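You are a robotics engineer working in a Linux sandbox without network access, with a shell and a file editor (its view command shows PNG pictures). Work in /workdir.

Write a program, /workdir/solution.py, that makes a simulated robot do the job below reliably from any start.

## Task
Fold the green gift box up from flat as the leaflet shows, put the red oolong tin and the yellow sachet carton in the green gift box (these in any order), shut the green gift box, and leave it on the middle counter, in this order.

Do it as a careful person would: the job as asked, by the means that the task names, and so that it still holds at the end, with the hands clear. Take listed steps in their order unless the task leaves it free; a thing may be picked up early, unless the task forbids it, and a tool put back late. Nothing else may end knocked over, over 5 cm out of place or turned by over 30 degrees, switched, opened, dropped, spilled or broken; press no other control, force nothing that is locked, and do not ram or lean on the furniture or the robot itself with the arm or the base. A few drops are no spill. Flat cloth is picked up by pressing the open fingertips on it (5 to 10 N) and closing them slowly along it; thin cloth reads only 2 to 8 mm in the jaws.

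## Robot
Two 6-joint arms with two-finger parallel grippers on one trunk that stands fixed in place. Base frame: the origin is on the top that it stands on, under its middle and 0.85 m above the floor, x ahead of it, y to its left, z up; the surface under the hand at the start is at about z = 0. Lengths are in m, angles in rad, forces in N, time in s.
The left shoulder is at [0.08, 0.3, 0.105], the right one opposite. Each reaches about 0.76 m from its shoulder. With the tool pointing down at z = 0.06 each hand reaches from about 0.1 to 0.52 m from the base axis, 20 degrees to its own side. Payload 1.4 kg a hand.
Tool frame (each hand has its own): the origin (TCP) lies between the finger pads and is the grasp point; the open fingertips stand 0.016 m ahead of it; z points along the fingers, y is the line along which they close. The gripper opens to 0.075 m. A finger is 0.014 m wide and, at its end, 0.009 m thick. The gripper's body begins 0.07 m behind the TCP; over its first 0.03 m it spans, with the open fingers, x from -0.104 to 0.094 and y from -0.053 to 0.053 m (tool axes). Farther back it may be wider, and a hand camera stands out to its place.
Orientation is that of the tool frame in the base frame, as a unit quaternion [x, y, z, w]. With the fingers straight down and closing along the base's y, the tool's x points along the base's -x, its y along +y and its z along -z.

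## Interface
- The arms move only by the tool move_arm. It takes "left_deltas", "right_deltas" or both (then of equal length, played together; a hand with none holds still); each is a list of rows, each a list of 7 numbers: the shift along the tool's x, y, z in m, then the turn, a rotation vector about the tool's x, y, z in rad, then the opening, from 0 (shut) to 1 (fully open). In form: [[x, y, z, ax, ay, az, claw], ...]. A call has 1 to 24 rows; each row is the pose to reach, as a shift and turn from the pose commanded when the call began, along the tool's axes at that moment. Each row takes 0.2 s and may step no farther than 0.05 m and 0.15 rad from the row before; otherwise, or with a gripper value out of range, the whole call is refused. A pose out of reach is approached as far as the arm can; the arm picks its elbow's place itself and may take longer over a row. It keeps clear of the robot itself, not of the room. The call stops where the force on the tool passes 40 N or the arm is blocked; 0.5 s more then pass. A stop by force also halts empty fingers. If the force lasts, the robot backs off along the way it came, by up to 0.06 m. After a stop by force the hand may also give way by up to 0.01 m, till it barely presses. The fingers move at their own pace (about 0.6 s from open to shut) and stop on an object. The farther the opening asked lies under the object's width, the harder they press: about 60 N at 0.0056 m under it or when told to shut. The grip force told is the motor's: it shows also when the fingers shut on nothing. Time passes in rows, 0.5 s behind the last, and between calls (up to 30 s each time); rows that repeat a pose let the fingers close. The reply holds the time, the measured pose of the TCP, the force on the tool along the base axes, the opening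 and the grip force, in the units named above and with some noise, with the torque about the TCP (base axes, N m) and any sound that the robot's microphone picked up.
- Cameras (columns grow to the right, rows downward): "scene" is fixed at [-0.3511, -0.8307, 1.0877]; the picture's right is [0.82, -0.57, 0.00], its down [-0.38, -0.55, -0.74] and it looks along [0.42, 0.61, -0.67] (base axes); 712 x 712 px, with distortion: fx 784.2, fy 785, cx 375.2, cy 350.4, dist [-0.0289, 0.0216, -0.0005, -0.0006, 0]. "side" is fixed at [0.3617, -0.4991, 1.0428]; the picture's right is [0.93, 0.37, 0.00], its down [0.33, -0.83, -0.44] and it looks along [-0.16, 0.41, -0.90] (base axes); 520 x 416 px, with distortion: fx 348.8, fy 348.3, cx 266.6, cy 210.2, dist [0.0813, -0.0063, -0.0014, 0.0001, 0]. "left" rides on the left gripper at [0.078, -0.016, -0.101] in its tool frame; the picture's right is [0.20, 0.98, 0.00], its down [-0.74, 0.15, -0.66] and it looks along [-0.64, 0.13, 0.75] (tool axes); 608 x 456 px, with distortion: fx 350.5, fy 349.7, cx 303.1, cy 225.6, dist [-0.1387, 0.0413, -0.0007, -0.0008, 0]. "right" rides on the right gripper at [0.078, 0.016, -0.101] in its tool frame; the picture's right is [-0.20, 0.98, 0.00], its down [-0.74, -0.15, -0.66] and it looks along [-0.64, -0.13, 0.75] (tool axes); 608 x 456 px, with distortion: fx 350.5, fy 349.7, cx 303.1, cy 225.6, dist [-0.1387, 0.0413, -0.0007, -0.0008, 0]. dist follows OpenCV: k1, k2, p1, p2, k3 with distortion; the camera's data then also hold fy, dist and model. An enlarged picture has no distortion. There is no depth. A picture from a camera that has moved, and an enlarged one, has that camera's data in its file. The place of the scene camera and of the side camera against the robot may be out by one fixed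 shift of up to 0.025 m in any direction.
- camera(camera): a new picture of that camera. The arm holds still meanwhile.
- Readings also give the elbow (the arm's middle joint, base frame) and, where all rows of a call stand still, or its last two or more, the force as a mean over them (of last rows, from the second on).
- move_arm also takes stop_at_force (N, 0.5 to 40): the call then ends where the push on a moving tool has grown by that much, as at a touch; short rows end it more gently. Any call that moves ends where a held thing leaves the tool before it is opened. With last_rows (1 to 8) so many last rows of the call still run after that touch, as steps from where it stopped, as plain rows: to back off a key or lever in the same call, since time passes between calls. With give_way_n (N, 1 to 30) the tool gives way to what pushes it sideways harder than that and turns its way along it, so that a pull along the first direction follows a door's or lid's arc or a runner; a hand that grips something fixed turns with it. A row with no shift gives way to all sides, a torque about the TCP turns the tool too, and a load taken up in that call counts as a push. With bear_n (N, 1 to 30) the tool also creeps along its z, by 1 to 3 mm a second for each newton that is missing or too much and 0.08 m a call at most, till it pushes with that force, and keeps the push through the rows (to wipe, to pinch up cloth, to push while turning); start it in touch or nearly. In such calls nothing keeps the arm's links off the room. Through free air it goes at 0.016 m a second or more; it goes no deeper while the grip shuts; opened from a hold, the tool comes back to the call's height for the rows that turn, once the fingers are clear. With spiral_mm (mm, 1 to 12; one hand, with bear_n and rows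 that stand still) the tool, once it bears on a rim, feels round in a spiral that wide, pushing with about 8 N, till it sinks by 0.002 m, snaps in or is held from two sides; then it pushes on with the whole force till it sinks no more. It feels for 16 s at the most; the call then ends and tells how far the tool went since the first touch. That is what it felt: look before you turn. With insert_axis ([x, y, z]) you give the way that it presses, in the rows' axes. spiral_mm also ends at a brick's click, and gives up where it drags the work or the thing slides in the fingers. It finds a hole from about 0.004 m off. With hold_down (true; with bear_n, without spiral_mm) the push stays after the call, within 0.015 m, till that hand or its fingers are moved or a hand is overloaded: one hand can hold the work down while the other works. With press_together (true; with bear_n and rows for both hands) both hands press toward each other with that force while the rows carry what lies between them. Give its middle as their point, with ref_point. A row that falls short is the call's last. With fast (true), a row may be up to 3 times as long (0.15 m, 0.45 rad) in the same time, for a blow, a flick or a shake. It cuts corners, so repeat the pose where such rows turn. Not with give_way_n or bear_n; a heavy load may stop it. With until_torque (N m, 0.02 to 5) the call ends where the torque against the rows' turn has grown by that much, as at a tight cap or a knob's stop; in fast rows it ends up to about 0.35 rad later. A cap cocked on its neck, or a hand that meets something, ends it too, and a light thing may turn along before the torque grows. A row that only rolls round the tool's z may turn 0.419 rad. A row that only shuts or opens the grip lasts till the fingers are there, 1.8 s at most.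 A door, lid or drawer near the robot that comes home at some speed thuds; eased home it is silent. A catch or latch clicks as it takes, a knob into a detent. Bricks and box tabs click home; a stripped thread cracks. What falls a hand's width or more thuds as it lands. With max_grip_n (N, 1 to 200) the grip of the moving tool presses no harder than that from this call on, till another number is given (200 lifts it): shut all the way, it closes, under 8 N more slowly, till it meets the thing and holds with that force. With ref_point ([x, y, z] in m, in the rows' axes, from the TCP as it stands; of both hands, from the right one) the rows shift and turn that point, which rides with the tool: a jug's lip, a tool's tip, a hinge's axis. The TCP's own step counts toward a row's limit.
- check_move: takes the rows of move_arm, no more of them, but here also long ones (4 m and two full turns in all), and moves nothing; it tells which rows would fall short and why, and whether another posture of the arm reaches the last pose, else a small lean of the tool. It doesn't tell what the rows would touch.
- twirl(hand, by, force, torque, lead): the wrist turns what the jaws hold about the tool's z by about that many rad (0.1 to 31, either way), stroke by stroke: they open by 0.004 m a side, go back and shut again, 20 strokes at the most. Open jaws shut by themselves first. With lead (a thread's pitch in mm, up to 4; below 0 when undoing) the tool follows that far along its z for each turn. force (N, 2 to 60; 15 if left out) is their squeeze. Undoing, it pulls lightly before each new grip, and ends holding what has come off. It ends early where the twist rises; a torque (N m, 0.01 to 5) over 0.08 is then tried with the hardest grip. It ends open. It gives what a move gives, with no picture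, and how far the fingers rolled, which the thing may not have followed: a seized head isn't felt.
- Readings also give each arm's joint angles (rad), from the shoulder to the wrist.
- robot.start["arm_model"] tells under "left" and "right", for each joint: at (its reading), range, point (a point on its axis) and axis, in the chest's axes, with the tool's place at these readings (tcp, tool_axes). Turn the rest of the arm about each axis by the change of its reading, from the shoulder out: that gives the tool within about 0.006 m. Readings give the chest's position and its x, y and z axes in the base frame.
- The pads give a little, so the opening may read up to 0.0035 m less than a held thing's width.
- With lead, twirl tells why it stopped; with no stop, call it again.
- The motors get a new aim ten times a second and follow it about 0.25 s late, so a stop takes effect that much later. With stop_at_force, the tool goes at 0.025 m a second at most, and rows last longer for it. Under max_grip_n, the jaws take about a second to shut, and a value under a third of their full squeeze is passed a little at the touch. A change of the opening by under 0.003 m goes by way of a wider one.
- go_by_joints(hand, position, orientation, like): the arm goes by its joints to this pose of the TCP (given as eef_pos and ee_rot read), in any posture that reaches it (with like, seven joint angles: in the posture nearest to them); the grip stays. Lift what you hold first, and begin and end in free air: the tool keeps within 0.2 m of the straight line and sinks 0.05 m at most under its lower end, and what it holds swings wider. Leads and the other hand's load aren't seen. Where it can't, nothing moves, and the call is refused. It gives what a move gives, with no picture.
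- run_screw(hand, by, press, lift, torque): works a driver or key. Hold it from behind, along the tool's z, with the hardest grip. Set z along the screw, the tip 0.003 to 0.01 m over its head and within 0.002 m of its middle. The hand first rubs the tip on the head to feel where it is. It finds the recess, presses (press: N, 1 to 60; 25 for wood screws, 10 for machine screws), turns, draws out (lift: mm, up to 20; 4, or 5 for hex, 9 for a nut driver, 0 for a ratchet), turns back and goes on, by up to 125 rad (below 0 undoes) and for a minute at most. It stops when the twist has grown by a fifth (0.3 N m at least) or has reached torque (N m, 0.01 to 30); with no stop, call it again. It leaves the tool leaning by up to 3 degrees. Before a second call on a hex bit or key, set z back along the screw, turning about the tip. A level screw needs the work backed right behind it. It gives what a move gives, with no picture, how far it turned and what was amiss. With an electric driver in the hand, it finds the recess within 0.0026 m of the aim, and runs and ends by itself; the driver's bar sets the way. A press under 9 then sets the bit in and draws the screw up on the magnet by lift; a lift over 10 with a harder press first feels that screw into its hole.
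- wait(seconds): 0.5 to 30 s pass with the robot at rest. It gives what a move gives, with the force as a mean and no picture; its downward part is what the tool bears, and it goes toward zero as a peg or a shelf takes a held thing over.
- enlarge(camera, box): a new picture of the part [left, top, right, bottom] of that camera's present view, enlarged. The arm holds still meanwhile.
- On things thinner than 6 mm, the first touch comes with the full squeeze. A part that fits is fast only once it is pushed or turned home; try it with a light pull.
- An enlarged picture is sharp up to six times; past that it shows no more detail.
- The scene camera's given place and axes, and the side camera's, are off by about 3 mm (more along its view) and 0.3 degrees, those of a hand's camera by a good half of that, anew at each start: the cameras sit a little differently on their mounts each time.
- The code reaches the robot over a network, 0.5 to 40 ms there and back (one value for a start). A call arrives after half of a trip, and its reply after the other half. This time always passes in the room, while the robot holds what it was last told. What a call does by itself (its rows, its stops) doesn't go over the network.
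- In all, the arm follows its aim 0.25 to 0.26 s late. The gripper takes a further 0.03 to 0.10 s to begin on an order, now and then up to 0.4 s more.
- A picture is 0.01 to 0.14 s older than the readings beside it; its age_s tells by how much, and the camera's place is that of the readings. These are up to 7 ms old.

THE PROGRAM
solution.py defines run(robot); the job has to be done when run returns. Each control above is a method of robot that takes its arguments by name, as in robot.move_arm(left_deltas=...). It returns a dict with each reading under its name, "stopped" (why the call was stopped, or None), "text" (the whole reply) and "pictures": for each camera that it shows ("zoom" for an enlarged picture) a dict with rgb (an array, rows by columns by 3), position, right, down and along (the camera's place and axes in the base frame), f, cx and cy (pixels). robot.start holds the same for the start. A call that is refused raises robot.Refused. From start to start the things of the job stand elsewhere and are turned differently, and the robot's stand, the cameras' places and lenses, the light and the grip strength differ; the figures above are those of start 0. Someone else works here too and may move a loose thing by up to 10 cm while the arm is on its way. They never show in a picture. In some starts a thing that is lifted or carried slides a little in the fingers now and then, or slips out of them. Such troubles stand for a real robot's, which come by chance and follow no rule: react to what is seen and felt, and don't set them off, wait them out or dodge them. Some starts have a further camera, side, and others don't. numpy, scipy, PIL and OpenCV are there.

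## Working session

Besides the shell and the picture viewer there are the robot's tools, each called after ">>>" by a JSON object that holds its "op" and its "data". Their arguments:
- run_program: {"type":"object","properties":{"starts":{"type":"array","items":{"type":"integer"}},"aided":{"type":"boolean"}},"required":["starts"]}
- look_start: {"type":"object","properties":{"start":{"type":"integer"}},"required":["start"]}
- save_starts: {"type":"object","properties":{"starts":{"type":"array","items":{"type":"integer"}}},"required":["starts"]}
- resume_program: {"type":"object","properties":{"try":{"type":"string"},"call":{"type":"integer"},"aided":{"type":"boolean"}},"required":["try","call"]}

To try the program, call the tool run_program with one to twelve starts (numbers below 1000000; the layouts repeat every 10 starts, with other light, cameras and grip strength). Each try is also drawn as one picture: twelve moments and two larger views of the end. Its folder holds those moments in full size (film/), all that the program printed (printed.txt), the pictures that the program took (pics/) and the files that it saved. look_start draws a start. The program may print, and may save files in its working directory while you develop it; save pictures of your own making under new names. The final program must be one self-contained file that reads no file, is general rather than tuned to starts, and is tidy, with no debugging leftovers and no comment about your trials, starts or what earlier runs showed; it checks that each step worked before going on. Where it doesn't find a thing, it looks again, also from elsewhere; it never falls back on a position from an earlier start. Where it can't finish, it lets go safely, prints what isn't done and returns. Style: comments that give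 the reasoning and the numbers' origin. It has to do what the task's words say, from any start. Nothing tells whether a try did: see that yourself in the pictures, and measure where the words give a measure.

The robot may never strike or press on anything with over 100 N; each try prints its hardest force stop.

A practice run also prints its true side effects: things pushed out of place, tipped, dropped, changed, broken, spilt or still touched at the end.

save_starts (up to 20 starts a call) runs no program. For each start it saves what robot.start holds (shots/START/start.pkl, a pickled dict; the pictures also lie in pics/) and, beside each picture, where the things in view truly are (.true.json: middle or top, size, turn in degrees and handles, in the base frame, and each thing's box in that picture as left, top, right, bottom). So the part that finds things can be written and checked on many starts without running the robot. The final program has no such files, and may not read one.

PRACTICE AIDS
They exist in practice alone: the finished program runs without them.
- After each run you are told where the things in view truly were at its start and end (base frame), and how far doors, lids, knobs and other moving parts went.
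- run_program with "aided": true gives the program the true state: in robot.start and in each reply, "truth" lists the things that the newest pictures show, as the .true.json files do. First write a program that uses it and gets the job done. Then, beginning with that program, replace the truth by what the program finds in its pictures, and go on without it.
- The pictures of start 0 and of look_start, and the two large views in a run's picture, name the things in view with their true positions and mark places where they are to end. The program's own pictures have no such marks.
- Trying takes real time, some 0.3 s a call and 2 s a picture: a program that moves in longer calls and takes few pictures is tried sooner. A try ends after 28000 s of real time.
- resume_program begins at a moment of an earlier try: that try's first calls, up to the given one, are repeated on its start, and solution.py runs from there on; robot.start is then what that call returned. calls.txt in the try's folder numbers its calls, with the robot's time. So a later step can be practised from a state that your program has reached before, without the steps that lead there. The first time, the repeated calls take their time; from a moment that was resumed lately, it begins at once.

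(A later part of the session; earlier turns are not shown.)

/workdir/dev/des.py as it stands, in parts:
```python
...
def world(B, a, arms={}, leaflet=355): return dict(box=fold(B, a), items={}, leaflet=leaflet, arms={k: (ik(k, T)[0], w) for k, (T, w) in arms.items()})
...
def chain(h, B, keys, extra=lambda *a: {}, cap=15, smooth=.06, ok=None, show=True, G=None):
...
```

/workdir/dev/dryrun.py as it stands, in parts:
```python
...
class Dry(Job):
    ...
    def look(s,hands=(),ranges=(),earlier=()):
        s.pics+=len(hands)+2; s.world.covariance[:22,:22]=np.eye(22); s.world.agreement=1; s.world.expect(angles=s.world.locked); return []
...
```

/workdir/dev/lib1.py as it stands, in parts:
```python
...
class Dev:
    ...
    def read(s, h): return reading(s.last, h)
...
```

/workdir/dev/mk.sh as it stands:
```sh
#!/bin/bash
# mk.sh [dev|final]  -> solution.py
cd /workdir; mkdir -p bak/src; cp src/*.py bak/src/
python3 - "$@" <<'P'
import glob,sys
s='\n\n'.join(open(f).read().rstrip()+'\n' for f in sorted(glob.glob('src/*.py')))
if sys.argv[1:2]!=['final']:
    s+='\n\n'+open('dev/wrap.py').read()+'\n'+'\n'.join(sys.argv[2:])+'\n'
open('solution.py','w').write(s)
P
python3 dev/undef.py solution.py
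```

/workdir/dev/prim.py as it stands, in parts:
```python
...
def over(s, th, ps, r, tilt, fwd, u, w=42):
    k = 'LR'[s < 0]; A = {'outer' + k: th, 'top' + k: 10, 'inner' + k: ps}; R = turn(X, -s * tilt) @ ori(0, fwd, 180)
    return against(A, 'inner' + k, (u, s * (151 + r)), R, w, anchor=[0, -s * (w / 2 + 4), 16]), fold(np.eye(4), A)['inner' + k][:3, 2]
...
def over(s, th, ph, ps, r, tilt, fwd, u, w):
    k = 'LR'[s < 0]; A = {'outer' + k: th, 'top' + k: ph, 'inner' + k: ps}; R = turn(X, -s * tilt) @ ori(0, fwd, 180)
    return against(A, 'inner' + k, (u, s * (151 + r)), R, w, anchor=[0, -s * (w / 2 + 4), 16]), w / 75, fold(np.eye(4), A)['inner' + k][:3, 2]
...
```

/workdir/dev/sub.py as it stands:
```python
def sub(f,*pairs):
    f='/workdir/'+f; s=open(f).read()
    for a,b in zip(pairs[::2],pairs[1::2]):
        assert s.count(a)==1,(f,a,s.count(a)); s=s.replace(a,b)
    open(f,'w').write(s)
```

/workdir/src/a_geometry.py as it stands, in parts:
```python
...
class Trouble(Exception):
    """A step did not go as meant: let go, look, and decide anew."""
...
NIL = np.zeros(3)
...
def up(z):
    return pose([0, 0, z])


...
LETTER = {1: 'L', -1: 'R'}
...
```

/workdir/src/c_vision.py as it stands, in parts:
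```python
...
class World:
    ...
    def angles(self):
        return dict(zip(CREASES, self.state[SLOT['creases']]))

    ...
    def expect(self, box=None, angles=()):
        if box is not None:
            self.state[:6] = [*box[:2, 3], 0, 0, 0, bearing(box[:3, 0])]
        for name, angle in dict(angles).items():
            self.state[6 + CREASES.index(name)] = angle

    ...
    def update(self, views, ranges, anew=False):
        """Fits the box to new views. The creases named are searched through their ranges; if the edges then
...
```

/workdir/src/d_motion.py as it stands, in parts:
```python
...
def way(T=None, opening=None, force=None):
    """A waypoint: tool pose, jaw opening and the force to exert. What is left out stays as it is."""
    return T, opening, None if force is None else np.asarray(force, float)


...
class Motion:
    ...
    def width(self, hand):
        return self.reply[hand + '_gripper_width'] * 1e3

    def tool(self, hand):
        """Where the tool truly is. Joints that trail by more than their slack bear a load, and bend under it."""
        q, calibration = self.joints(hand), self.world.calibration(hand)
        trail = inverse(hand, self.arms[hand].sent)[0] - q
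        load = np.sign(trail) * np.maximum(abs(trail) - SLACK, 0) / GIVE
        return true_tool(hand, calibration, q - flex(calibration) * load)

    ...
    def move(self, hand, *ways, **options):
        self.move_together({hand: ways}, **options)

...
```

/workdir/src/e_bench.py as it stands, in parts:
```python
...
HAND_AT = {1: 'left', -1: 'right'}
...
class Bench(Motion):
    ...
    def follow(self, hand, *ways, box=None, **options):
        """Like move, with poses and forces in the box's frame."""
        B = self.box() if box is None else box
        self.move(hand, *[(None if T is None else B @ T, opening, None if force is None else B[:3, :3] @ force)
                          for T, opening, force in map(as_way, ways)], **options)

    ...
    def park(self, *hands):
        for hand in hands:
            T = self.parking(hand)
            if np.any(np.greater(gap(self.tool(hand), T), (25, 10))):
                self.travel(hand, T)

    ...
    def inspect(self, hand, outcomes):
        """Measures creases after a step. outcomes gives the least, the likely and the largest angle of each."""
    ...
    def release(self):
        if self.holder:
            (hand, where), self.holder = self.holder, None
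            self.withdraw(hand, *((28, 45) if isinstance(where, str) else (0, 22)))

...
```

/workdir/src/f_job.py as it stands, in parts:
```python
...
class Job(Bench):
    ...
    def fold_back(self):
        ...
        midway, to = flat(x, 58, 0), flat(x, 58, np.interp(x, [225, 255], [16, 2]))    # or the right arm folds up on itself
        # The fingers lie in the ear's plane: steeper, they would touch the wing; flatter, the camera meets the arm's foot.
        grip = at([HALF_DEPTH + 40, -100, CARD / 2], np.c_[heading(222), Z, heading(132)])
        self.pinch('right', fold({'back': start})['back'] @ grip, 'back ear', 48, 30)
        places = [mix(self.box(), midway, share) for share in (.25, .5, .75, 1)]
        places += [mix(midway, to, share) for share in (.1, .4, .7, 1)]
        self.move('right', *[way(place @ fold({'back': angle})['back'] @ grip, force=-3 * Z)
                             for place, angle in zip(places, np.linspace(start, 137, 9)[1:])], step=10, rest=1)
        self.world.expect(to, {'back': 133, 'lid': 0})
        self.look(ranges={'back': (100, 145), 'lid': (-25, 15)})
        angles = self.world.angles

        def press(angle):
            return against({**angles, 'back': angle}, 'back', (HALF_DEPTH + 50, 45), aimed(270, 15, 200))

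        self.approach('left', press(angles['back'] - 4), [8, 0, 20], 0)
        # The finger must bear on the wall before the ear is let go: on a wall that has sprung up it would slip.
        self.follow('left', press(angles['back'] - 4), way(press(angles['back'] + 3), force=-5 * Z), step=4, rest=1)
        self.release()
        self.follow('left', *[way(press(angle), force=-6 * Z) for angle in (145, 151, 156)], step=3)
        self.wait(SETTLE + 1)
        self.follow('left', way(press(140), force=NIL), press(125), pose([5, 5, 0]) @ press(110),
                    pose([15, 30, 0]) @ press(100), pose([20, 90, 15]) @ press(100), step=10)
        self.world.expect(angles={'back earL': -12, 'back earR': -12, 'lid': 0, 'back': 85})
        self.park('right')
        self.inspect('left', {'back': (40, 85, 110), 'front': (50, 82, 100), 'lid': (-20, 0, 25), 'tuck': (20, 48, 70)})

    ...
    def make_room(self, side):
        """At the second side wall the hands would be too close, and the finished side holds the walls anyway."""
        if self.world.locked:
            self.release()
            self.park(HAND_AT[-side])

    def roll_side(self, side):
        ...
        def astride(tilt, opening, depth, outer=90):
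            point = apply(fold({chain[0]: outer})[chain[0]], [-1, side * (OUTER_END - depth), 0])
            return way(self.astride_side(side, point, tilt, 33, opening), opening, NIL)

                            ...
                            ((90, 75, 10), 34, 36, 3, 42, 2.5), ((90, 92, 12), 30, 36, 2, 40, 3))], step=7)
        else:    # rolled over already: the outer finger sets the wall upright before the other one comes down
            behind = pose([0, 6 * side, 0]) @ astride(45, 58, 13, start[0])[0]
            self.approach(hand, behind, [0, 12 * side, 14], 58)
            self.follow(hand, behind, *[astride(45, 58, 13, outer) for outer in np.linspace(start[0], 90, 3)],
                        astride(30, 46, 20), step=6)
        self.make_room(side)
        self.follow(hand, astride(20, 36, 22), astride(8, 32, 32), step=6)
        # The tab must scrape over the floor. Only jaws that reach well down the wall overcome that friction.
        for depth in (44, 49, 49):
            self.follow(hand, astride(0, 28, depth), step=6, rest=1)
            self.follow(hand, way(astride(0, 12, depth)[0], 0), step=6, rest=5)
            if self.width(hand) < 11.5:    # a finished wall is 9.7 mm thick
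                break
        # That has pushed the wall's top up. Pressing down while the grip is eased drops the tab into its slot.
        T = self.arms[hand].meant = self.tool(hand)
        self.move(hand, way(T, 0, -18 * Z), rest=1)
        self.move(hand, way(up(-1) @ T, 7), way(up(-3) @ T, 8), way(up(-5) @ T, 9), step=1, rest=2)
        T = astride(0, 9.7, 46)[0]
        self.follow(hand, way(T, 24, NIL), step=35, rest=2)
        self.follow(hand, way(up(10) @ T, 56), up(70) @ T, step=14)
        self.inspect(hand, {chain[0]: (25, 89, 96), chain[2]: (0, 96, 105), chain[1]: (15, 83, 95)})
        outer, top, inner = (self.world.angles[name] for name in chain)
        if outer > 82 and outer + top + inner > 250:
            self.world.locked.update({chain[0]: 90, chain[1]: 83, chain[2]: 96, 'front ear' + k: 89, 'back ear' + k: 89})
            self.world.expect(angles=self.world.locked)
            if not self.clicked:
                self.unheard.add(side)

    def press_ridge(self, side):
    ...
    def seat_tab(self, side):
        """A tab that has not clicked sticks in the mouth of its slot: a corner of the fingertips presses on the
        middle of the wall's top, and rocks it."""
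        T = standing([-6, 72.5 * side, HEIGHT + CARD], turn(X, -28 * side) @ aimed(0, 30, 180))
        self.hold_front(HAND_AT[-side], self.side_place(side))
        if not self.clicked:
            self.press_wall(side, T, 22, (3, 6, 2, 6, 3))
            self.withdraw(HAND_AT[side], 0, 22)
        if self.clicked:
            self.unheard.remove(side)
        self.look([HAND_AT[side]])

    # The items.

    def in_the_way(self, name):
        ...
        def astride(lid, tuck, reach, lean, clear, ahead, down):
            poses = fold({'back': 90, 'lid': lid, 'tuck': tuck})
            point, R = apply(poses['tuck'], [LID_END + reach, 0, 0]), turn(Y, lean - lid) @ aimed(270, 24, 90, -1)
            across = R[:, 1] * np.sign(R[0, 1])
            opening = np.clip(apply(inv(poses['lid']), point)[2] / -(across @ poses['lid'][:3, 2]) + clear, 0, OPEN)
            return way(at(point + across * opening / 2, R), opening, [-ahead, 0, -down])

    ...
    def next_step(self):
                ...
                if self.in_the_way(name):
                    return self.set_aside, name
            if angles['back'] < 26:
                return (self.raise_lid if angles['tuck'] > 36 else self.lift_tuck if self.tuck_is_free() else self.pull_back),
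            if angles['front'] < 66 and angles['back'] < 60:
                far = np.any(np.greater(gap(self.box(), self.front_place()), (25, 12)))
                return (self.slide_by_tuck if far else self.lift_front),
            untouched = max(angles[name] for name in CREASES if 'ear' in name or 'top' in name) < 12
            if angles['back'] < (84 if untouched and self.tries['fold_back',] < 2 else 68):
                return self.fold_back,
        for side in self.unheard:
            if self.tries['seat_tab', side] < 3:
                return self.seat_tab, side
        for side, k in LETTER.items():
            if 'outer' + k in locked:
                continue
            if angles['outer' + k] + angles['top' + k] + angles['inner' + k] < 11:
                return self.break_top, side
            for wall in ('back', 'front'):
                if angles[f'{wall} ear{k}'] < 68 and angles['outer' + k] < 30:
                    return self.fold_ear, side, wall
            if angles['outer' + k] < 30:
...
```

```bash
cd /workdir; sed -n 40,200p src/d_motion.py
```

```text
    def __init__(self, reading, joints):
        self.sent = reading    # its command, in the robot's own terms
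        self.meant, self.opening, self.force = reading, OPEN, NIL    # and what that stands for
        self.joints, self.trend = joints, np.zeros(6)
        self.adrift = False    # after a stop its command is known only roughly
        self.load = None       # the item in its jaws


class Motion:
    """Moves the fingertips in true coordinates, and takes pictures."""

    def __init__(self, robot):
        self.robot, self.reply, self.world, self.clicked = robot, robot.start, World(), False
        self.arms = {hand: Arm(self.reading(hand), self.joints(hand)) for hand in HANDS}
        pictures = robot.start['pictures']
        self.mounts = {hand: inv(self.reading(hand)) @ given_pose(pictures[hand]) for hand in HANDS}
        self.wary = 0    # further room kept from the robot itself, after the controller has objected to a way
        self.tints = collections.defaultdict(list)
        self.wide = {source: self.develop(picture, source) for source, picture in pictures.items()}
        self.fixed = [source for source in ('scene', 'side') if source in pictures]

    def call(self, tool, **arguments):
        try:
            reply = getattr(self.robot, tool)(**arguments)
        except self.robot.Refused as refusal:
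            raise Trouble(f'{tool} was refused: {refusal}')
        if 'left_eef_pos' in reply:
            self.reply = reply
        self.clicked |= 'heard: click' in reply['text']
        return reply

    def wait(self, seconds):
        self.call('wait', seconds=seconds)

    def reading(self, hand):
        return pose(np.array(self.reply[hand + '_eef_pos']) * 1e3, Rotation.from_quat(self.reply[hand + '_ee_rot']).as_matrix())

    def joints(self, hand):
        return inverse(hand, self.reading(hand))[0]

    def width(self, hand):
        return self.reply[hand + '_gripper_width'] * 1e3

    def tool(self, hand):
        """Where the tool truly is. Joints that trail by more than their slack bear a load, and bend under it."""
        q, calibration = self.joints(hand), self.world.calibration(hand)
        trail = inverse(hand, self.arms[hand].sent)[0] - q
        load = np.sign(trail) * np.maximum(abs(trail) - SLACK, 0) / GIVE
        return true_tool(hand, calibration, q - flex(calibration) * load)

    def posture(self, hand, T):
        """True joint angles for a true tool pose, and their margin to the limits of the readings."""
        calibration = self.world.calibration(hand)
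        q, margin = inverse(hand, inv(footing(hand, calibration)) @ T)
        read = q - offsets(hand, calibration, q)
        return q, min(margin + .05, np.min(read - LOW), np.min(HIGH - read))

    def bodies(self, hand, q, opening):
        """The arm's balls at each row of true joint angles: where they are, and where the controller takes them to be."""
        q, calibration = np.atleast_2d(q), self.world.calibration(hand)
        return (apply(footing(hand, calibration), balls(hand, q, opening)),
                balls(hand, q - offsets(hand, calibration, q.mean(0)), opening))

    def body(self, hand, T=None):
        """The same for one arm as it stands, or as it would with its tool at T."""
        q = self.posture(hand, self.tool(hand) if T is None else T)[0]
        return [part[0] for part in self.bodies(hand, q, self.width(hand))]

    # Pictures.

    def develop(self, picture, source):
        self.tints[source].append(tint_of(picture['rgb']))
        post = np.c_[np.r_[np.linspace(*POST, 14), [20 * Z]], [22] * 14 + [50]]
        robot_balls = np.vstack([np.c_[self.body(hand)[0], RADII] for hand in HANDS] + [post])
        return View(picture, source, np.median(self.tints[source], 0), robot_balls, self.mounts.get(source))

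    def view(self, source, points=None, margin=30):
        """A new picture, enlarged to these points and a margin round them if any are given."""
        if points is None:
            return self.develop(self.call('camera', camera=source)['pictures'][source], source)
        wide = self.wide[source]
        wide.pose = self.world.camera(wide, self.world.state)
        pixels = wide.pixels(points)
        low, high = pixels.min(0), pixels.max(0)
        share = np.clip(np.max((high - low + 2 * margin / wide.scale(points.mean(0))) / wide.size), 1 / 6, 1)
        corner = np.clip((low + high - share * wide.size) / 2, 0, (1 - share) * wide.size)
        frame = [int(x) for x in (*corner, *corner + share * wide.size)]
        return self.develop(self.call('enlarge', camera=source, box=frame)['pictures']['zoom'], source)

    # Moves along given ways.

    def command(self, hand, T, force):
        """The pose to ask for: ahead of each joint by its slack, and by what it gives under the force."""
        arm, calibration = self.arms[hand], self.world.calibration(hand)
        q, margin = self.posture(hand, T)
        if margin < -.06:
            raise Trouble(f'a pose is beyond the reach of the {hand} arm')
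        push = torques(hand, q, force)[1]
        q = q - offsets(hand, calibration, q)
        moves = abs(q - arm.joints) > .0015
        arm.trend = np.where(moves, np.sign(q - arm.joints), arm.trend / 2)
        arm.joints = np.where(moves, q, arm.joints)
        return forward(hand, np.clip(q + arm.trend * SLACK + (GIVE + flex(calibration)) * push, LOW + .02, HIGH - .02))

    def move(self, hand, *ways, **options):
        self.move_together({hand: ways}, **options)

    def move_together(self, ways, step=8, twist=4.6, rest=0, **options):
        """Passes through waypoints, in rows of at most step mm and twist degrees, and rests for some rows."""
        rows = {hand: [] for hand in ways}
        for points in zip(*ways.values()):
            legs, count = {}, 1
            for hand, point in zip(ways, points):
                arm = self.arms[hand]
                start = arm.meant, arm.opening, arm.force
                legs[hand] = start, [old if new is None else new for old, new in zip(start, as_way(point))]
                arm.meant, arm.opening, arm.force = legs[hand][1]
                distance, angle = gap(start[0], arm.meant)
                # The arm is ten times softer sideways, so a change of force there is a long step.
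                pressing = norm((arm.force - start[2]) * [1, 1, .2]) / 2
                count = max(count, int(np.ceil(max(distance / step, angle / twist, pressing) - 1e-6)))
            for share in np.arange(1, count + 1) / count:
                for hand, ((T0, w0, F0), (T1, w1, F1)) in legs.items():
                    rows[hand].append((self.command(hand, mix(T0, T1, share), F0 + share * (F1 - F0)), w0 + share * (w1 - w0)))
        self.send({hand: part + part[-1:] * rest for hand, part in rows.items()}, options)

    def send(self, rows, options):
        """Plays rows of (command, opening), 24 to a call and within the limits of a row."""
        for _ in range(40):
            batch, origin, last = {hand: [] for hand in rows}, [], {hand: self.arms[hand].sent for hand in rows}
            for i, row in enumerate(zip(*rows.values())):
                count = int(max(np.max(np.divide(gap(last[hand], T), (49, 8.4))) for hand, (T, _) in zip(rows, row))) + 1
                for hand, (T, opening) in zip(rows, row):
                    batch[hand] += [(mix(last[hand], T, share), opening) for share in np.arange(1, count + 1) / count]
                    last[hand] = T
                origin += [i] * count
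            deltas = {}
            for hand, part in batch.items():
                steps = [(inv(self.arms[hand].sent) @ T, opening) for T, opening in part[:24]]
                deltas[hand + '_deltas'] = [
                    np.r_[T[:3, 3] / 1e3, np.radians(rotvec(T[:3, :3])), np.clip(opening / OPEN, 0, 1)].tolist()
                    for T, opening in steps]
            reply = self.call('move_arm', **deltas, **options)
            stop = reply['stopped'] or next((line for line in reply['text'].split('\n') if 'out of reach' in line), None)
            if stop is None:
                for hand, part in batch.items():
                    self.arms[hand].sent = part[:24][-1][0]
                if len(origin) <= 24:
                    return
                rows = {hand: part[24:] for hand, part in batch.items()}
                continue
            # A stop sets the commands of both hands to where they are.
            resting = {hand: (arm.sent, arm.opening) for hand, arm in self.arms.items()}
            for hand in HANDS if reply['stopped'] else rows:
                self.arms[hand].sent, self.arms[hand].adrift = self.reading(hand), True
            # Card that gives way between the jaws is taken for a thing that has left them: go on.
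            if 'left the tool' not in stop or any(arm.load for arm in self.arms.values()):
                raise Trouble(stop)
            done = min(int(re.search(r'row (\d+)', stop).group(1)), len(origin)) - 1
            rows = {hand: batch[hand][done:] if hand in batch else [resting[hand]] * (len(origin) - done) for hand in HANDS}
```

```bash
cd /workdir; cat > /tmp/ed.py <<'E'
exec(open('dev/sub.py').read())
sub('src/f_job.py',
"""        self.world.expect(to, {'back': 133, 'lid': 0})
        self.look(ranges={'back': (100, 145), 'lid': (-25, 15)})
""",
"""        if self.width('right') < .7:
            raise Trouble('the back ear has slipped out of the jaws')
        self.world.expect(to, {'back': 136, 'lid': 0})
        self.look()
""",
"""'front': (50, 82, 100), 'lid': (-20, 0, 25)""", """'front': (70, 78, 88), 'lid': (-20, 0, 25)""",
"""untouched and self.tries['fold_back',] < 2""", """untouched and self.tries['fold_back',] < 4""",
"""        if self.world.locked:
            self.release()
            self.park(HAND_AT[-side])
""",
"""        if 'outer' + LETTER[-side] in self.world.locked:
            self.release()
            self.park(HAND_AT[-side])
""",
"""        # The tab must scrape over the floor. Only jaws that reach well down the wall overcome that friction.
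        for depth in (44, 49, 49):
            self.follow(hand, astride(0, 28, depth), step=6, rest=1)
            self.follow(hand, way(astride(0, 12, depth)[0], 0), step=6, rest=5)
            if self.width(hand) < 11.5:    # a finished wall is 9.7 mm thick
                break
        # That has pushed the wall's top up. Pressing down while the grip is eased drops the tab into its slot.
        T = self.arms[hand].meant = self.tool(hand)
        self.move(hand, way(T, 0, -18 * Z), rest=1)
        self.move(hand, way(up(-1) @ T, 7), way(up(-3) @ T, 8), way(up(-5) @ T, 9), step=1, rest=2)
        T = astride(0, 9.7, 46)[0]
        self.follow(hand, way(T, 24, NIL), step=35, rest=2)
        self.follow(hand, way(up(10) @ T, 56), up(70) @ T, step=14)
        self.inspect(hand, {chain[0]: (25, 89, 96), chain[2]: (0, 96, 105), chain[1]: (15, 83, 95)})
        outer, top, inner = (self.world.angles[name] for name in chain)
        if outer > 82 and outer + top + inner > 250:
            self.world.locked.update({chain[0]: 90, chain[1]: 83, chain[2]: 96, 'front ear' + k: 89, 'back ear' + k: 89})
            self.world.expect(angles=self.world.locked)
            if not self.clicked:
                self.unheard.add(side)
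""",
"""        centred = astride(0, 9.7, 46)[0]
        for _ in range(3):    # a grip goes slack when the wall yields to it, so the next one is firmer
            # The tab must scrape over the floor. Only jaws that reach well down the wall overcome that friction.
            for depth in (44, 49, 49):
                self.follow(hand, astride(0, 28, depth), step=6, rest=1)
                self.follow(hand, way(astride(0, 12, depth)[0], 0), step=6, rest=5)
                if self.width(hand) < 11.5:    # a finished wall is 9.7 mm thick
                    break
            # That has pushed the wall's top up. Pressing down while the grip is eased drops the tab into its slot.
            T = self.arms[hand].meant = self.tool(hand)
            self.move(hand, way(T, 0, -18 * Z), rest=1)
            self.move(hand, way(up(-1) @ T, 7), way(up(-3) @ T, 8), way(up(-5) @ T, 9), step=1, rest=2)
            self.follow(hand, way(centred, 24, NIL), step=35, rest=2)
            if self.clicked:
                break
        self.follow(hand, way(up(10) @ centred, 56), up(70) @ centred, step=14)
        self.judge_side(side)

    def judge_side(self, side):
        \"\"\"Measures a side wall that has been rolled over. While it stands, its five creases are known.\"\"\"
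        k = LETTER[side]
        finished = {'outer' + k: 90, 'top' + k: 83, 'inner' + k: 96, 'front ear' + k: 89, 'back ear' + k: 89}
        self.world.locked = {name: angle for name, angle in self.world.locked.items() if name not in finished}
        self.unheard.discard(side)
        self.inspect(HAND_AT[side], {'outer' + k: (25, 89, 96), 'inner' + k: (0, 96, 105), 'top' + k: (15, 83, 95)})
        outer, top, inner = (self.world.angles[name + k] for name in ('outer', 'top', 'inner'))
        if outer > 82 and outer + top + inner > 250:
            self.world.locked.update(finished)
            self.world.expect(angles=finished)
            if not self.clicked:
                self.unheard.add(side)
""",
"""        if self.clicked:
            self.unheard.remove(side)
        self.look([HAND_AT[side]])
""",
"""        if self.clicked:
            self.unheard.remove(side)
            self.look([HAND_AT[side]])
        else:    # only friction holds the wall, and the rocking may have set it free
            self.judge_side(side)
""",
"""            if self.tries['seat_tab', side] < 3:
                return self.seat_tab, side
""",
"""            pressed = self.tries['seat_tab', side]
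            if pressed < 3:
                return (self.seat_tab if pressed < self.tries['roll_side', side] else self.roll_side), side
""")
E
python3 /tmp/ed.py && diff src/f_job.py bak/src_095/f_job.py | wc -l; dev/mk.sh dev "MAX_TROUBLES=6; MAX_TIME=1700; NOSIDE=True"; timeout 500 python3 dev/dryrun.py 0 3 2>&1 | tail -8
```

```text
82
built
3 raise_side -1 | 29s 12c 6p cpu2.2 [242, 35, 0] Tr:box=-4 Wr:tuck=7 Wr:wingR=-5 
3 roll_side -1 | 44s 23c 6p cpu3.6 [242, 35, 0] Tr:box=1 Wr:innerR=-11 Wr:tuck=-9 
3 pack carton | 37s 15c 5p cpu6.7 [242, 35, 0] Wr:carton=-5 
3 pack tin | 26s 11c 5p cpu3.6 [242, 35, 0] Wl:tin=-5 
3 fold_wing 1 | 41s 16c 11p cpu2.7 [235, -20, 0] Wl:wingL=-4 
3 fold_wing -1 | 45s 19c 11p cpu3.5 [235, 20, 0] Wr:wingR=-4 
3 shut_lid | 33s 13c 13p cpu2.2 [245, -28, -20] Wl:tuck=-12 Wl:wingL=-7 Wr:tuck=-8 
3 total 926 s 398 calls 230 pics
```

```bash
cd /workdir; cp -r src bak/src_096
```

```text
(no output)
```

>>> {"op": "run_program", "data": {"starts": [164,165,166,167,174,179,150,153,159,158,161,162], "aided": true}}

```text
start 164: the program ran to its end; ended at 981 s after 550 calls; force stops 0; side effects: none; picture: runs/096_start164/film.png
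truly, at the start (base frame, m): green gift box middle [0.108, 0.108, 0.002], turned -92.0 degrees; red oolong tin middle [0.233, 0.341, 0.009], turned 123.0 degrees; green gift box inside top [0.112, 0.108, 0.003], turned -92.0 degrees; yellow sachet carton middle [0.248, -0.098, 0.009], turned -125.0 degrees; middle counter top [0.23, 0.02, 0.0], turned -90.0 degrees; gift box leaflet middle [0.502, 0.128, 0.133], turned -90.0 degrees; green gift box left lid wing middle [0.273, 0.197, 0.002], turned to 0.0 degrees (shut 90.0, open 0.0); green gift box tuck flap middle [0.347, 0.101, 0.002], turned to -0.0 degrees (shut 90.0, open 0.0); green gift box left back ear middle [0.191, 0.208, 0.002], turned to 0.0 degrees (shut 90.0, open 0.0); green gift box lid middle [0.27, 0.103, 0.002], turned to -0.0 degrees (shut 90.0, open 0.0); green gift box back wall middle [0.19, 0.105, 0.002], turned to -0.0 degrees (shut 90.0, open 0.0); green gift box left inner wall middle [0.113, 0.289, 0.002], turned to -0.0 degrees (shut 90.0, open 0.0); green gift box left wall top middle [0.112, 0.256, 0.002], turned to -0.0 degrees (shut 90.0, open 0.0); green gift box left outer wall middle [0.111, 0.222, 0.002], turned to -0.0 degrees (shut 90.0, open 0.0); green gift box right lid wing middle [0.267, 0.009, 0.002], turned to 0.0 degrees (shut 90.0, open 0.0); green gift box right back ear middle [0.185, 0.003, 0.002], turned to 0.0 degrees (shut 90.0, open 0.0)
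truly, at the end (base frame, m): green gift box middle [0.253, -0.021, 0.002], turned -108.0 degrees; red oolong tin middle [0.259, -0.026, 0.029], turned 73.0 degrees; yellow sachet carton middle [0.264, -0.017, 0.012], turned -109.0 degrees; middle counter top [0.23, 0.02, 0.0], turned -90.0 degrees; green gift box right back ear middle [0.256, -0.106, 0.03], turned to 89.5 degrees (shut 90.0, open 0.0); green gift box right wall top middle [0.229, -0.097, 0.063], turned to 90.8 degrees (shut 90.0, open 0.0); green gift box left wall top middle [0.278, 0.056, 0.063], turned to 85.7 degrees (shut 90.0, open 0.0); green gift box right outer wall middle [0.228, -0.1, 0.032], turned to 89.5 degrees (shut 90.0, open 0.0); gift box leaflet middle [0.502, 0.128, 0.133], turned -90.0 degrees; green gift box left front ear middle [0.25, 0.065, 0.031], turned to 89.4 degrees (shut 90.0, open 0.0); green gift box left outer wall middle [0.279, 0.059, 0.032], turned to 89.6 degrees (shut 90.0, open 0.0); green gift box right inner wall middle [0.23, -0.093, 0.033], turned to 88.5 degrees (shut 90.0, open 0.0); green gift box right lid wing middle [0.234, -0.085, 0.038], turned to 101.4 degrees (shut 90.0, open 0.0); green gift box left inner wall middle [0.277, 0.052, 0.033], turned to 93.6 degrees (shut 90.0, open 0.0); green gift box left back ear middle [0.305, 0.047, 0.03], turned to 89.5 degrees (shut 90.0, open 0.0); green gift box left lid wing middle [0.275, 0.044, 0.038], turned to 99.3 degrees (shut 90.0, open 0.0)
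truly, parts that move: green gift box left lid wing turns from 90 (shut) to 0 (open) degrees: 0 at the start, -0.4 to 172 on the way, 99.3 at the end; green gift box tuck flap turns from 90 (shut) to 0 (open) degrees: -0 at the start, -0 to 114.8 on the way, 88.2 at the end; green gift box left back ear turns from 90 (shut) to 0 (open) degrees: 0 at the start, -28.4 to 143.7 on the way, 89.5 at the end; green gift box lid turns from 90 (shut) to 0 (open) degrees: -0 at the start, -1.8 to 91.4 on the way, 91.4 at the end; green gift box back wall turns from 90 (shut) to 0 (open) degrees: -0 at the start, -0.1 to 148.6 on the way, 91.3 at the end; green gift box left inner wall turns from 90 (shut) to 0 (open) degrees: -0 at the start, -7.3 to 110.2 on the way, 93.6 at the end; green gift box left wall top turns from 90 (shut) to 0 (open) degrees: -0 at the start, -0 to 99.2 on the way, 85.7 at the end; green gift box left outer wall turns from 90 (shut) to 0 (open) degrees: -0 at the start, -0.1 to 90.4 on the way, 89.6 at the end
24 steps; last fold_w-1@490 shut_lid@519 None@549 missing 0 cpu 100 MB 224

start 165: the program ran to its end; ended at 1026 s after 565 calls; force stops 0; side effects: none; picture: runs/096_start165/film.png
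truly, at the start (base frame, m): green gift box middle [0.139, 0.029, 0.002], turned -93.0 degrees; red oolong tin middle [0.27, 0.369, 0.009], turned 16.0 degrees; green gift box inside top [0.143, 0.029, 0.003], turned -93.0 degrees; yellow sachet carton middle [0.25, -0.222, 0.009], turned -67.0 degrees; middle counter top [0.23, 0.02, 0.0], turned -90.0 degrees; gift box leaflet middle [0.502, 0.092, 0.133], turned -90.0 degrees; green gift box left lid wing middle [0.307, 0.114, 0.002], turned to 0.0 degrees (shut 90.0, open 0.0); green gift box left back ear middle [0.225, 0.127, 0.002], turned to 0.0 degrees (shut 90.0, open 0.0); green gift box right lid wing middle [0.296, -0.074, 0.002], turned to 0.0 degrees (shut 90.0, open 0.0); green gift box left inner wall middle [0.149, 0.21, 0.002], turned to -0.0 degrees (shut 90.0, open 0.0); green gift box left wall top middle [0.147, 0.177, 0.002], turned to -0.0 degrees (shut 90.0, open 0.0); green gift box tuck flap middle [0.377, 0.016, 0.002], turned to -0.0 degrees (shut 90.0, open 0.0); green gift box right back ear middle [0.213, -0.078, 0.002], turned to 0.0 degrees (shut 90.0, open 0.0); green gift box lid middle [0.301, 0.02, 0.002], turned to -0.0 degrees (shut 90.0, open 0.0); green gift box left outer wall middle [0.145, 0.143, 0.002], turned to -0.0 degrees (shut 90.0, open 0.0); green gift box right inner wall middle [0.128, -0.151, 0.002], turned to -0.0 degrees (shut 90.0, open 0.0)
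truly, at the end (base frame, m): green gift box middle [0.252, -0.023, 0.002], turned -109.0 degrees; red oolong tin middle [0.26, -0.028, 0.029], turned -111.0 degrees; green gift box inside top [0.255, -0.024, 0.003], turned -109.0 degrees; yellow sachet carton middle [0.263, -0.018, 0.012], turned 66.0 degrees; middle counter top [0.23, 0.02, 0.0], turned -90.0 degrees; green gift box right back ear middle [0.253, -0.108, 0.03], turned to 89.5 degrees (shut 90.0, open 0.0); green gift box right wall top middle [0.226, -0.099, 0.063], turned to 89.2 degrees (shut 90.0, open 0.0); green gift box right outer wall middle [0.225, -0.102, 0.032], turned to 89.5 degrees (shut 90.0, open 0.0); green gift box left wall top middle [0.277, 0.053, 0.063], turned to 85.0 degrees (shut 90.0, open 0.0); green gift box left front ear middle [0.249, 0.063, 0.031], turned to 89.4 degrees (shut 90.0, open 0.0); green gift box right inner wall middle [0.227, -0.095, 0.033], turned to 90.2 degrees (shut 90.0, open 0.0); green gift box left outer wall middle [0.278, 0.057, 0.032], turned to 89.6 degrees (shut 90.0, open 0.0); green gift box right lid wing middle [0.231, -0.087, 0.038], turned to 102.1 degrees (shut 90.0, open 0.0); green gift box left inner wall middle [0.276, 0.05, 0.033], turned to 94.3 degrees (shut 90.0, open 0.0); green gift box left back ear middle [0.304, 0.044, 0.03], turned to 89.5 degrees (shut 90.0, open 0.0); green gift box left lid wing middle [0.274, 0.041, 0.038], turned to 101.0 degrees (shut 90.0, open 0.0)
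truly, parts that move: green gift box left lid wing turns from 90 (shut) to 0 (open) degrees: 0 at the start, -0.8 to 172 on the way, 101 at the end; green gift box left back ear turns from 90 (shut) to 0 (open) degrees: 0 at the start, -29.4 to 144.7 on the way, 89.5 at the end; green gift box right lid wing turns from 90 (shut) to 0 (open) degrees: 0 at the start, -1.4 to 172 on the way, 102.1 at the end; green gift box left inner wall turns from 90 (shut) to 0 (open) degrees: -0 at the start, -7.1 to 109.1 on the way, 94.3 at the end; green gift box left wall top turns from 90 (shut) to 0 (open) degrees: -0 at the start, -0 to 98.5 on the way, 85 at the end; green gift box tuck flap turns from 90 (shut) to 0 (open) degrees: -0 at the start, -0 to 115.4 on the way, 88.2 at the end; green gift box right back ear turns from 90 (shut) to 0 (open) degrees: 0 at the start, -29.4 to 139.6 on the way, 89.5 at the end; green gift box lid turns from 90 (shut) to 0 (open) degrees: -0 at the start, -2.7 to 91.4 on the way, 91.4 at the end
26 steps; last fold_w-1@510 shut_lid@538 None@564 missing 0 cpu 99 MB 225

start 166: the program ran to its end; ended at 1119 s after 629 calls; force stops 1, the hardest at 48 N; side effects: none; picture: runs/096_start166/film.png
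truly, at the start (base frame, m): green gift box middle [0.122, 0.132, 0.002], turned -77.0 degrees; red oolong tin middle [0.328, 0.458, 0.009], turned 105.0 degrees; green gift box inside top [0.126, 0.133, 0.003], turned -77.0 degrees; yellow sachet carton middle [0.387, -0.088, 0.009], turned 106.0 degrees; middle counter top [0.23, 0.12, 0.0], turned -90.0 degrees; green gift box left inner wall middle [0.082, 0.309, 0.002], turned to -0.0 degrees (shut 90.0, open 0.0); green gift box left lid wing middle [0.259, 0.26, 0.002], turned to 0.0 degrees (shut 90.0, open 0.0); green gift box left wall top middle [0.089, 0.277, 0.002], turned to -0.0 degrees (shut 90.0, open 0.0); green gift box left back ear middle [0.178, 0.25, 0.002], turned to 0.0 degrees (shut 90.0, open 0.0); green gift box left outer wall middle [0.097, 0.244, 0.002], turned to -0.0 degrees (shut 90.0, open 0.0); white cutlery holder middle [0.444, -0.588, 0.317], turned -88.0 degrees; green gift box right inner wall middle [0.162, -0.044, 0.002], turned to -0.0 degrees (shut 90.0, open 0.0); green gift box left front ear middle [0.021, 0.215, 0.002], turned to -0.0 degrees (shut 90.0, open 0.0); folded tissue middle [0.117, -0.522, 0.001]; green gift box lid middle [0.28, 0.168, 0.002], turned to -0.0 degrees (shut 90.0, open 0.0); green gift box tuck flap middle [0.355, 0.185, 0.002], turned to -0.0 degrees (shut 90.0, open 0.0)
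truly, at the end (base frame, m): green gift box middle [0.249, -0.015, 0.002], turned -107.0 degrees; red oolong tin middle [0.258, -0.023, 0.029], turned 74.0 degrees; green gift box inside top [0.252, -0.016, 0.003], turned -107.0 degrees; yellow sachet carton middle [0.261, -0.014, 0.012], turned -108.0 degrees; middle counter top [0.23, 0.12, 0.0], turned -90.0 degrees; gift box leaflet middle [0.497, 0.217, 0.133], turned -92.0 degrees; green gift box right back ear middle [0.252, -0.1, 0.03], turned to 89.5 degrees (shut 90.0, open 0.0); green gift box left wall top middle [0.273, 0.061, 0.063], turned to 84.6 degrees (shut 90.0, open 0.0); green gift box left front ear middle [0.245, 0.07, 0.031], turned to 89.4 degrees (shut 90.0, open 0.0); green gift box left outer wall middle [0.274, 0.065, 0.032], turned to 89.6 degrees (shut 90.0, open 0.0); green gift box right wall top middle [0.225, -0.092, 0.063], turned to 85.2 degrees (shut 90.0, open 0.0); green gift box right outer wall middle [0.224, -0.095, 0.032], turned to 89.6 degrees (shut 90.0, open 0.0); green gift box left inner wall middle [0.271, 0.058, 0.034], turned to 94.7 degrees (shut 90.0, open 0.0); green gift box right inner wall middle [0.226, -0.088, 0.033], turned to 94.1 degrees (shut 90.0, open 0.0); green gift box left back ear middle [0.3, 0.053, 0.03], turned to 89.5 degrees (shut 90.0, open 0.0); green gift box right lid wing middle [0.23, -0.08, 0.038], turned to 101.7 degrees (shut 90.0, open 0.0)
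truly, parts that move: green gift box left inner wall turns from 90 (shut) to 0 (open) degrees: -0 at the start, -10.4 to 110.3 on the way, 94.7 at the end; green gift box left lid wing turns from 90 (shut) to 0 (open) degrees: 0 at the start, -0.8 to 172 on the way, 100.8 at the end; green gift box left wall top turns from 90 (shut) to 0 (open) degrees: -0 at the start, -2.8 to 99.4 on the way, 84.6 at the end; green gift box left back ear turns from 90 (shut) to 0 (open) degrees: 0 at the start, -28 to 143.9 on the way, 89.5 at the end; green gift box left outer wall turns from 90 (shut) to 0 (open) degrees: -0 at the start, -0.2 to 90.5 on the way, 89.6 at the end; green gift box right inner wall turns from 90 (shut) to 0 (open) degrees: -0 at the start, -8.3 to 109.5 on the way, 94.1 at the end; green gift box left front ear turns from 90 (shut) to 0 (open) degrees: -0 at the start, -11.6 to 135.6 on the way, 89.4 at the end; green gift box lid turns from 90 (shut) to 0 (open) degrees: -0 at the start, -1.5 to 91.4 on the way, 91.4 at the end
Starting afresh after roll_side: stopped in row 6 (left hand): the force on the tool passed its limit at 48 N (the readings are from after the stop); the commanded pose is now the measured one
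30 steps; last fold_w-1@585 shut_lid@602 None@628 missing 0 cpu 105 MB 224

start 167: the program ran to its end; ended at 998 s after 567 calls; force stops 0; side effects: none; picture: runs/096_start167/film.png
truly, at the start (base frame, m): green gift box middle [0.096, 0.127, 0.002], turned -88.0 degrees; red oolong tin middle [0.297, 0.433, 0.009], turned -178.0 degrees; green gift box inside top [0.1, 0.127, 0.003], turned -88.0 degrees; yellow sachet carton middle [0.194, -0.14, 0.009], turned -164.0 degrees; middle counter top [0.23, 0.12, 0.0], turned -90.0 degrees; green gift box left inner wall middle [0.089, 0.308, 0.002], turned to -0.0 degrees (shut 90.0, open 0.0); green gift box left wall top middle [0.09, 0.275, 0.002], turned to -0.0 degrees (shut 90.0, open 0.0); green gift box left back ear middle [0.172, 0.233, 0.002], turned to 0.0 degrees (shut 90.0, open 0.0); green gift box left lid wing middle [0.255, 0.228, 0.002], turned to 0.0 degrees (shut 90.0, open 0.0); green gift box left outer wall middle [0.091, 0.241, 0.002], turned to -0.0 degrees (shut 90.0, open 0.0); white cutlery holder middle [0.444, -0.588, 0.317], turned -88.0 degrees; green gift box left front ear middle [0.011, 0.226, 0.002], turned to -0.0 degrees (shut 90.0, open 0.0); folded tissue middle [0.117, -0.522, 0.001]; green gift box right lid wing middle [0.263, 0.04, 0.002], turned to 0.0 degrees (shut 90.0, open 0.0); green gift box right inner wall middle [0.104, -0.054, 0.002], turned to -0.0 degrees (shut 90.0, open 0.0); green gift box right back ear middle [0.181, 0.028, 0.002], turned to 0.0 degrees (shut 90.0, open 0.0)
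truly, at the end (base frame, m): green gift box middle [0.252, -0.023, 0.002], turned -109.0 degrees; red oolong tin middle [0.256, -0.027, 0.029], turned 74.0 degrees; green gift box inside top [0.255, -0.024, 0.003], turned -109.0 degrees; yellow sachet carton middle [0.26, -0.036, 0.012], turned -111.0 degrees; middle counter top [0.23, 0.12, 0.0], turned -90.0 degrees; gift box leaflet middle [0.496, 0.193, 0.133], turned -89.0 degrees; green gift box right back ear middle [0.252, -0.108, 0.03], turned to 89.5 degrees (shut 90.0, open 0.0); green gift box right wall top middle [0.226, -0.099, 0.063], turned to 88.7 degrees (shut 90.0, open 0.0); green gift box left wall top middle [0.278, 0.053, 0.063], turned to 84.3 degrees (shut 90.0, open 0.0); green gift box left front ear middle [0.25, 0.062, 0.031], turned to 89.4 degrees (shut 90.0, open 0.0); green gift box left outer wall middle [0.279, 0.056, 0.032], turned to 89.6 degrees (shut 90.0, open 0.0); green gift box right outer wall middle [0.224, -0.102, 0.032], turned to 89.5 degrees (shut 90.0, open 0.0); green gift box right inner wall middle [0.227, -0.095, 0.033], turned to 90.6 degrees (shut 90.0, open 0.0); green gift box left inner wall middle [0.276, 0.049, 0.034], turned to 95.0 degrees (shut 90.0, open 0.0); green gift box right lid wing middle [0.231, -0.087, 0.038], turned to 102.4 degrees (shut 90.0, open 0.0); green gift box left back ear middle [0.304, 0.044, 0.03], turned to 89.5 degrees (shut 90.0, open 0.0)
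truly, parts that move: green gift box left inner wall turns from 90 (shut) to 0 (open) degrees: -0 at the start, -7.2 to 110.6 on the way, 95 at the end; green gift box left wall top turns from 90 (shut) to 0 (open) degrees: -0 at the start, -0 to 98.9 on the way, 84.3 at the end; green gift box left back ear turns from 90 (shut) to 0 (open) degrees: 0 at the start, -35.8 to 141.2 on the way, 89.5 at the end; green gift box left lid wing turns from 90 (shut) to 0 (open) degrees: 0 at the start, -0.3 to 172 on the way, 100.7 at the end; green gift box left outer wall turns from 90 (shut) to 0 (open) degrees: -0 at the start, -0 to 89.9 on the way, 89.6 at the end; green gift box left front ear turns from 90 (shut) to 0 (open) degrees: -0 at the start, -13.3 to 134.9 on the way, 89.4 at the end; green gift box right lid wing turns from 90 (shut) to 0 (open) degrees: 0 at the start, -0.1 to 172 on the way, 102.4 at the end; green gift box right inner wall turns from 90 (shut) to 0 (open) degrees: -0 at the start, -9.9 to 109.5 on the way, 90.6 at the end
Starting afresh after pack: stopped in row 16 (right hand): the held thing left the tool; the commanded pose is now the measured one
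27 steps; last fold_w-1@505 shut_lid@538 None@566 missing 0 cpu 94 MB 224

start 174: the program ran to its end; ended at 1311 s after 763 calls; force stops 0; side effects: none; picture: runs/096_start174/film.png
truly, at the start (base frame, m): green gift box middle [0.108, 0.108, 0.002], turned -92.0 degrees; red oolong tin middle [0.233, 0.341, 0.009], turned 123.0 degrees; green gift box inside top [0.112, 0.108, 0.003], turned -92.0 degrees; yellow sachet carton middle [0.248, -0.098, 0.009], turned -125.0 degrees; middle counter top [0.23, 0.02, 0.0], turned -90.0 degrees; gift box leaflet middle [0.502, 0.128, 0.133], turned -90.0 degrees; green gift box left lid wing middle [0.273, 0.197, 0.002], turned to 0.0 degrees (shut 90.0, open 0.0); green gift box tuck flap middle [0.347, 0.101, 0.002], turned to -0.0 degrees (shut 90.0, open 0.0); green gift box left back ear middle [0.191, 0.208, 0.002], turned to 0.0 degrees (shut 90.0, open 0.0); green gift box lid middle [0.27, 0.103, 0.002], turned to -0.0 degrees (shut 90.0, open 0.0); green gift box back wall middle [0.19, 0.105, 0.002], turned to -0.0 degrees (shut 90.0, open 0.0); green gift box left inner wall middle [0.113, 0.289, 0.002], turned to -0.0 degrees (shut 90.0, open 0.0); green gift box left wall top middle [0.112, 0.256, 0.002], turned to -0.0 degrees (shut 90.0, open 0.0); green gift box left outer wall middle [0.111, 0.222, 0.002], turned to -0.0 degrees (shut 90.0, open 0.0); green gift box right lid wing middle [0.267, 0.009, 0.002], turned to 0.0 degrees (shut 90.0, open 0.0); green gift box right back ear middle [0.185, 0.003, 0.002], turned to 0.0 degrees (shut 90.0, open 0.0)
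truly, at the end (base frame, m): green gift box middle [0.325, -0.021, 0.002], turned -66.0 degrees; red oolong tin middle [0.336, -0.02, 0.029], turned 114.0 degrees; green gift box inside top [0.329, -0.019, 0.003], turned -66.0 degrees; yellow sachet carton middle [0.332, -0.008, 0.012], turned -65.0 degrees; middle counter top [0.23, 0.02, 0.0], turned -90.0 degrees; green gift box right wall top middle [0.358, -0.094, 0.063], turned to 84.5 degrees (shut 90.0, open 0.0); green gift box right outer wall middle [0.359, -0.097, 0.032], turned to 89.6 degrees (shut 90.0, open 0.0); green gift box right lid wing middle [0.351, -0.083, 0.074], turned to 100.9 degrees (shut 90.0, open 0.0); green gift box right inner wall middle [0.356, -0.091, 0.034], turned to 94.7 degrees (shut 90.0, open 0.0); green gift box right back ear middle [0.384, -0.082, 0.031], turned to 89.4 degrees (shut 90.0, open 0.0); green gift box left back ear middle [0.319, 0.064, 0.031], turned to 89.4 degrees (shut 90.0, open 0.0); gift box leaflet middle [0.503, 0.128, 0.133], turned -90.0 degrees; green gift box left wall top middle [0.293, 0.053, 0.063], turned to 84.0 degrees (shut 90.0, open 0.0); green gift box left outer wall middle [0.291, 0.056, 0.032], turned to 89.6 degrees (shut 90.0, open 0.0); green gift box left lid wing middle [0.296, 0.041, 0.074], turned to 98.9 degrees (shut 90.0, open 0.0); green gift box left inner wall middle [0.294, 0.049, 0.034], turned to 95.3 degrees (shut 90.0, open 0.0)
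truly, parts that move: green gift box left lid wing turns from 90 (shut) to 0 (open) degrees: 0 at the start, -0.7 to 172 on the way, 98.9 at the end; green gift box tuck flap turns from 90 (shut) to 0 (open) degrees: -0 at the start, -0 to 90.9 on the way, 51.7 at the end; green gift box left back ear turns from 90 (shut) to 0 (open) degrees: 0 at the start, -33.8 to 147.5 on the way, 89.4 at the end; green gift box lid turns from 90 (shut) to 0 (open) degrees: -0 at the start, -2.5 to 87.8 on the way, 54.2 at the end; green gift box back wall turns from 90 (shut) to 0 (open) degrees: -0 at the start, -0.1 to 149.9 on the way, 90 at the end; green gift box left inner wall turns from 90 (shut) to 0 (open) degrees: -0 at the start, -7.3 to 111.4 on the way, 95.3 at the end; green gift box left wall top turns from 90 (shut) to 0 (open) degrees: -0 at the start, -0 to 98.6 on the way, 84 at the end; green gift box left outer wall turns from 90 (shut) to 0 (open) degrees: -0 at the start, -0 to 90.4 on the way, 89.6 at the end
Starting afresh after shut_lid: the box is not as it was
Giving up: there is no way on from the step shut_lid
34 steps; last shut_lid@710 shut_lid@733 shut_lid@756 missing 1 cpu 121 MB 225

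start 179: the program ran to its end; ended at 980 s after 555 calls; force stops 0; side effects: none; picture: runs/096_start179/film.png
truly, at the start (base frame, m): green gift box middle [0.133, 0.069, 0.002], turned -102.0 degrees; red oolong tin middle [0.289, 0.321, 0.009], turned 114.0 degrees; green gift box inside top [0.137, 0.068, 0.003], turned -102.0 degrees; yellow sachet carton middle [0.372, -0.156, 0.009], turned 23.0 degrees; middle counter top [0.23, 0.02, 0.0], turned -90.0 degrees; gift box leaflet middle [0.504, 0.117, 0.133], turned -90.0 degrees; green gift box left lid wing middle [0.311, 0.128, 0.002], turned to 0.0 degrees (shut 90.0, open 0.0); green gift box left back ear middle [0.233, 0.153, 0.002], turned to 0.0 degrees (shut 90.0, open 0.0); green gift box left inner wall middle [0.17, 0.246, 0.002], turned to -0.0 degrees (shut 90.0, open 0.0); green gift box left wall top middle [0.163, 0.213, 0.002], turned to -0.0 degrees (shut 90.0, open 0.0); green gift box left outer wall middle [0.156, 0.18, 0.002], turned to -0.0 degrees (shut 90.0, open 0.0); green gift box right lid wing middle [0.273, -0.057, 0.002], turned to 0.0 degrees (shut 90.0, open 0.0); green gift box tuck flap middle [0.367, 0.02, 0.002], turned to -0.0 degrees (shut 90.0, open 0.0); green gift box lid middle [0.292, 0.035, 0.002], turned to -0.0 degrees (shut 90.0, open 0.0); green gift box back wall middle [0.213, 0.052, 0.002], turned to -0.0 degrees (shut 90.0, open 0.0); green gift box right back ear middle [0.191, -0.048, 0.002], turned to 0.0 degrees (shut 90.0, open 0.0)
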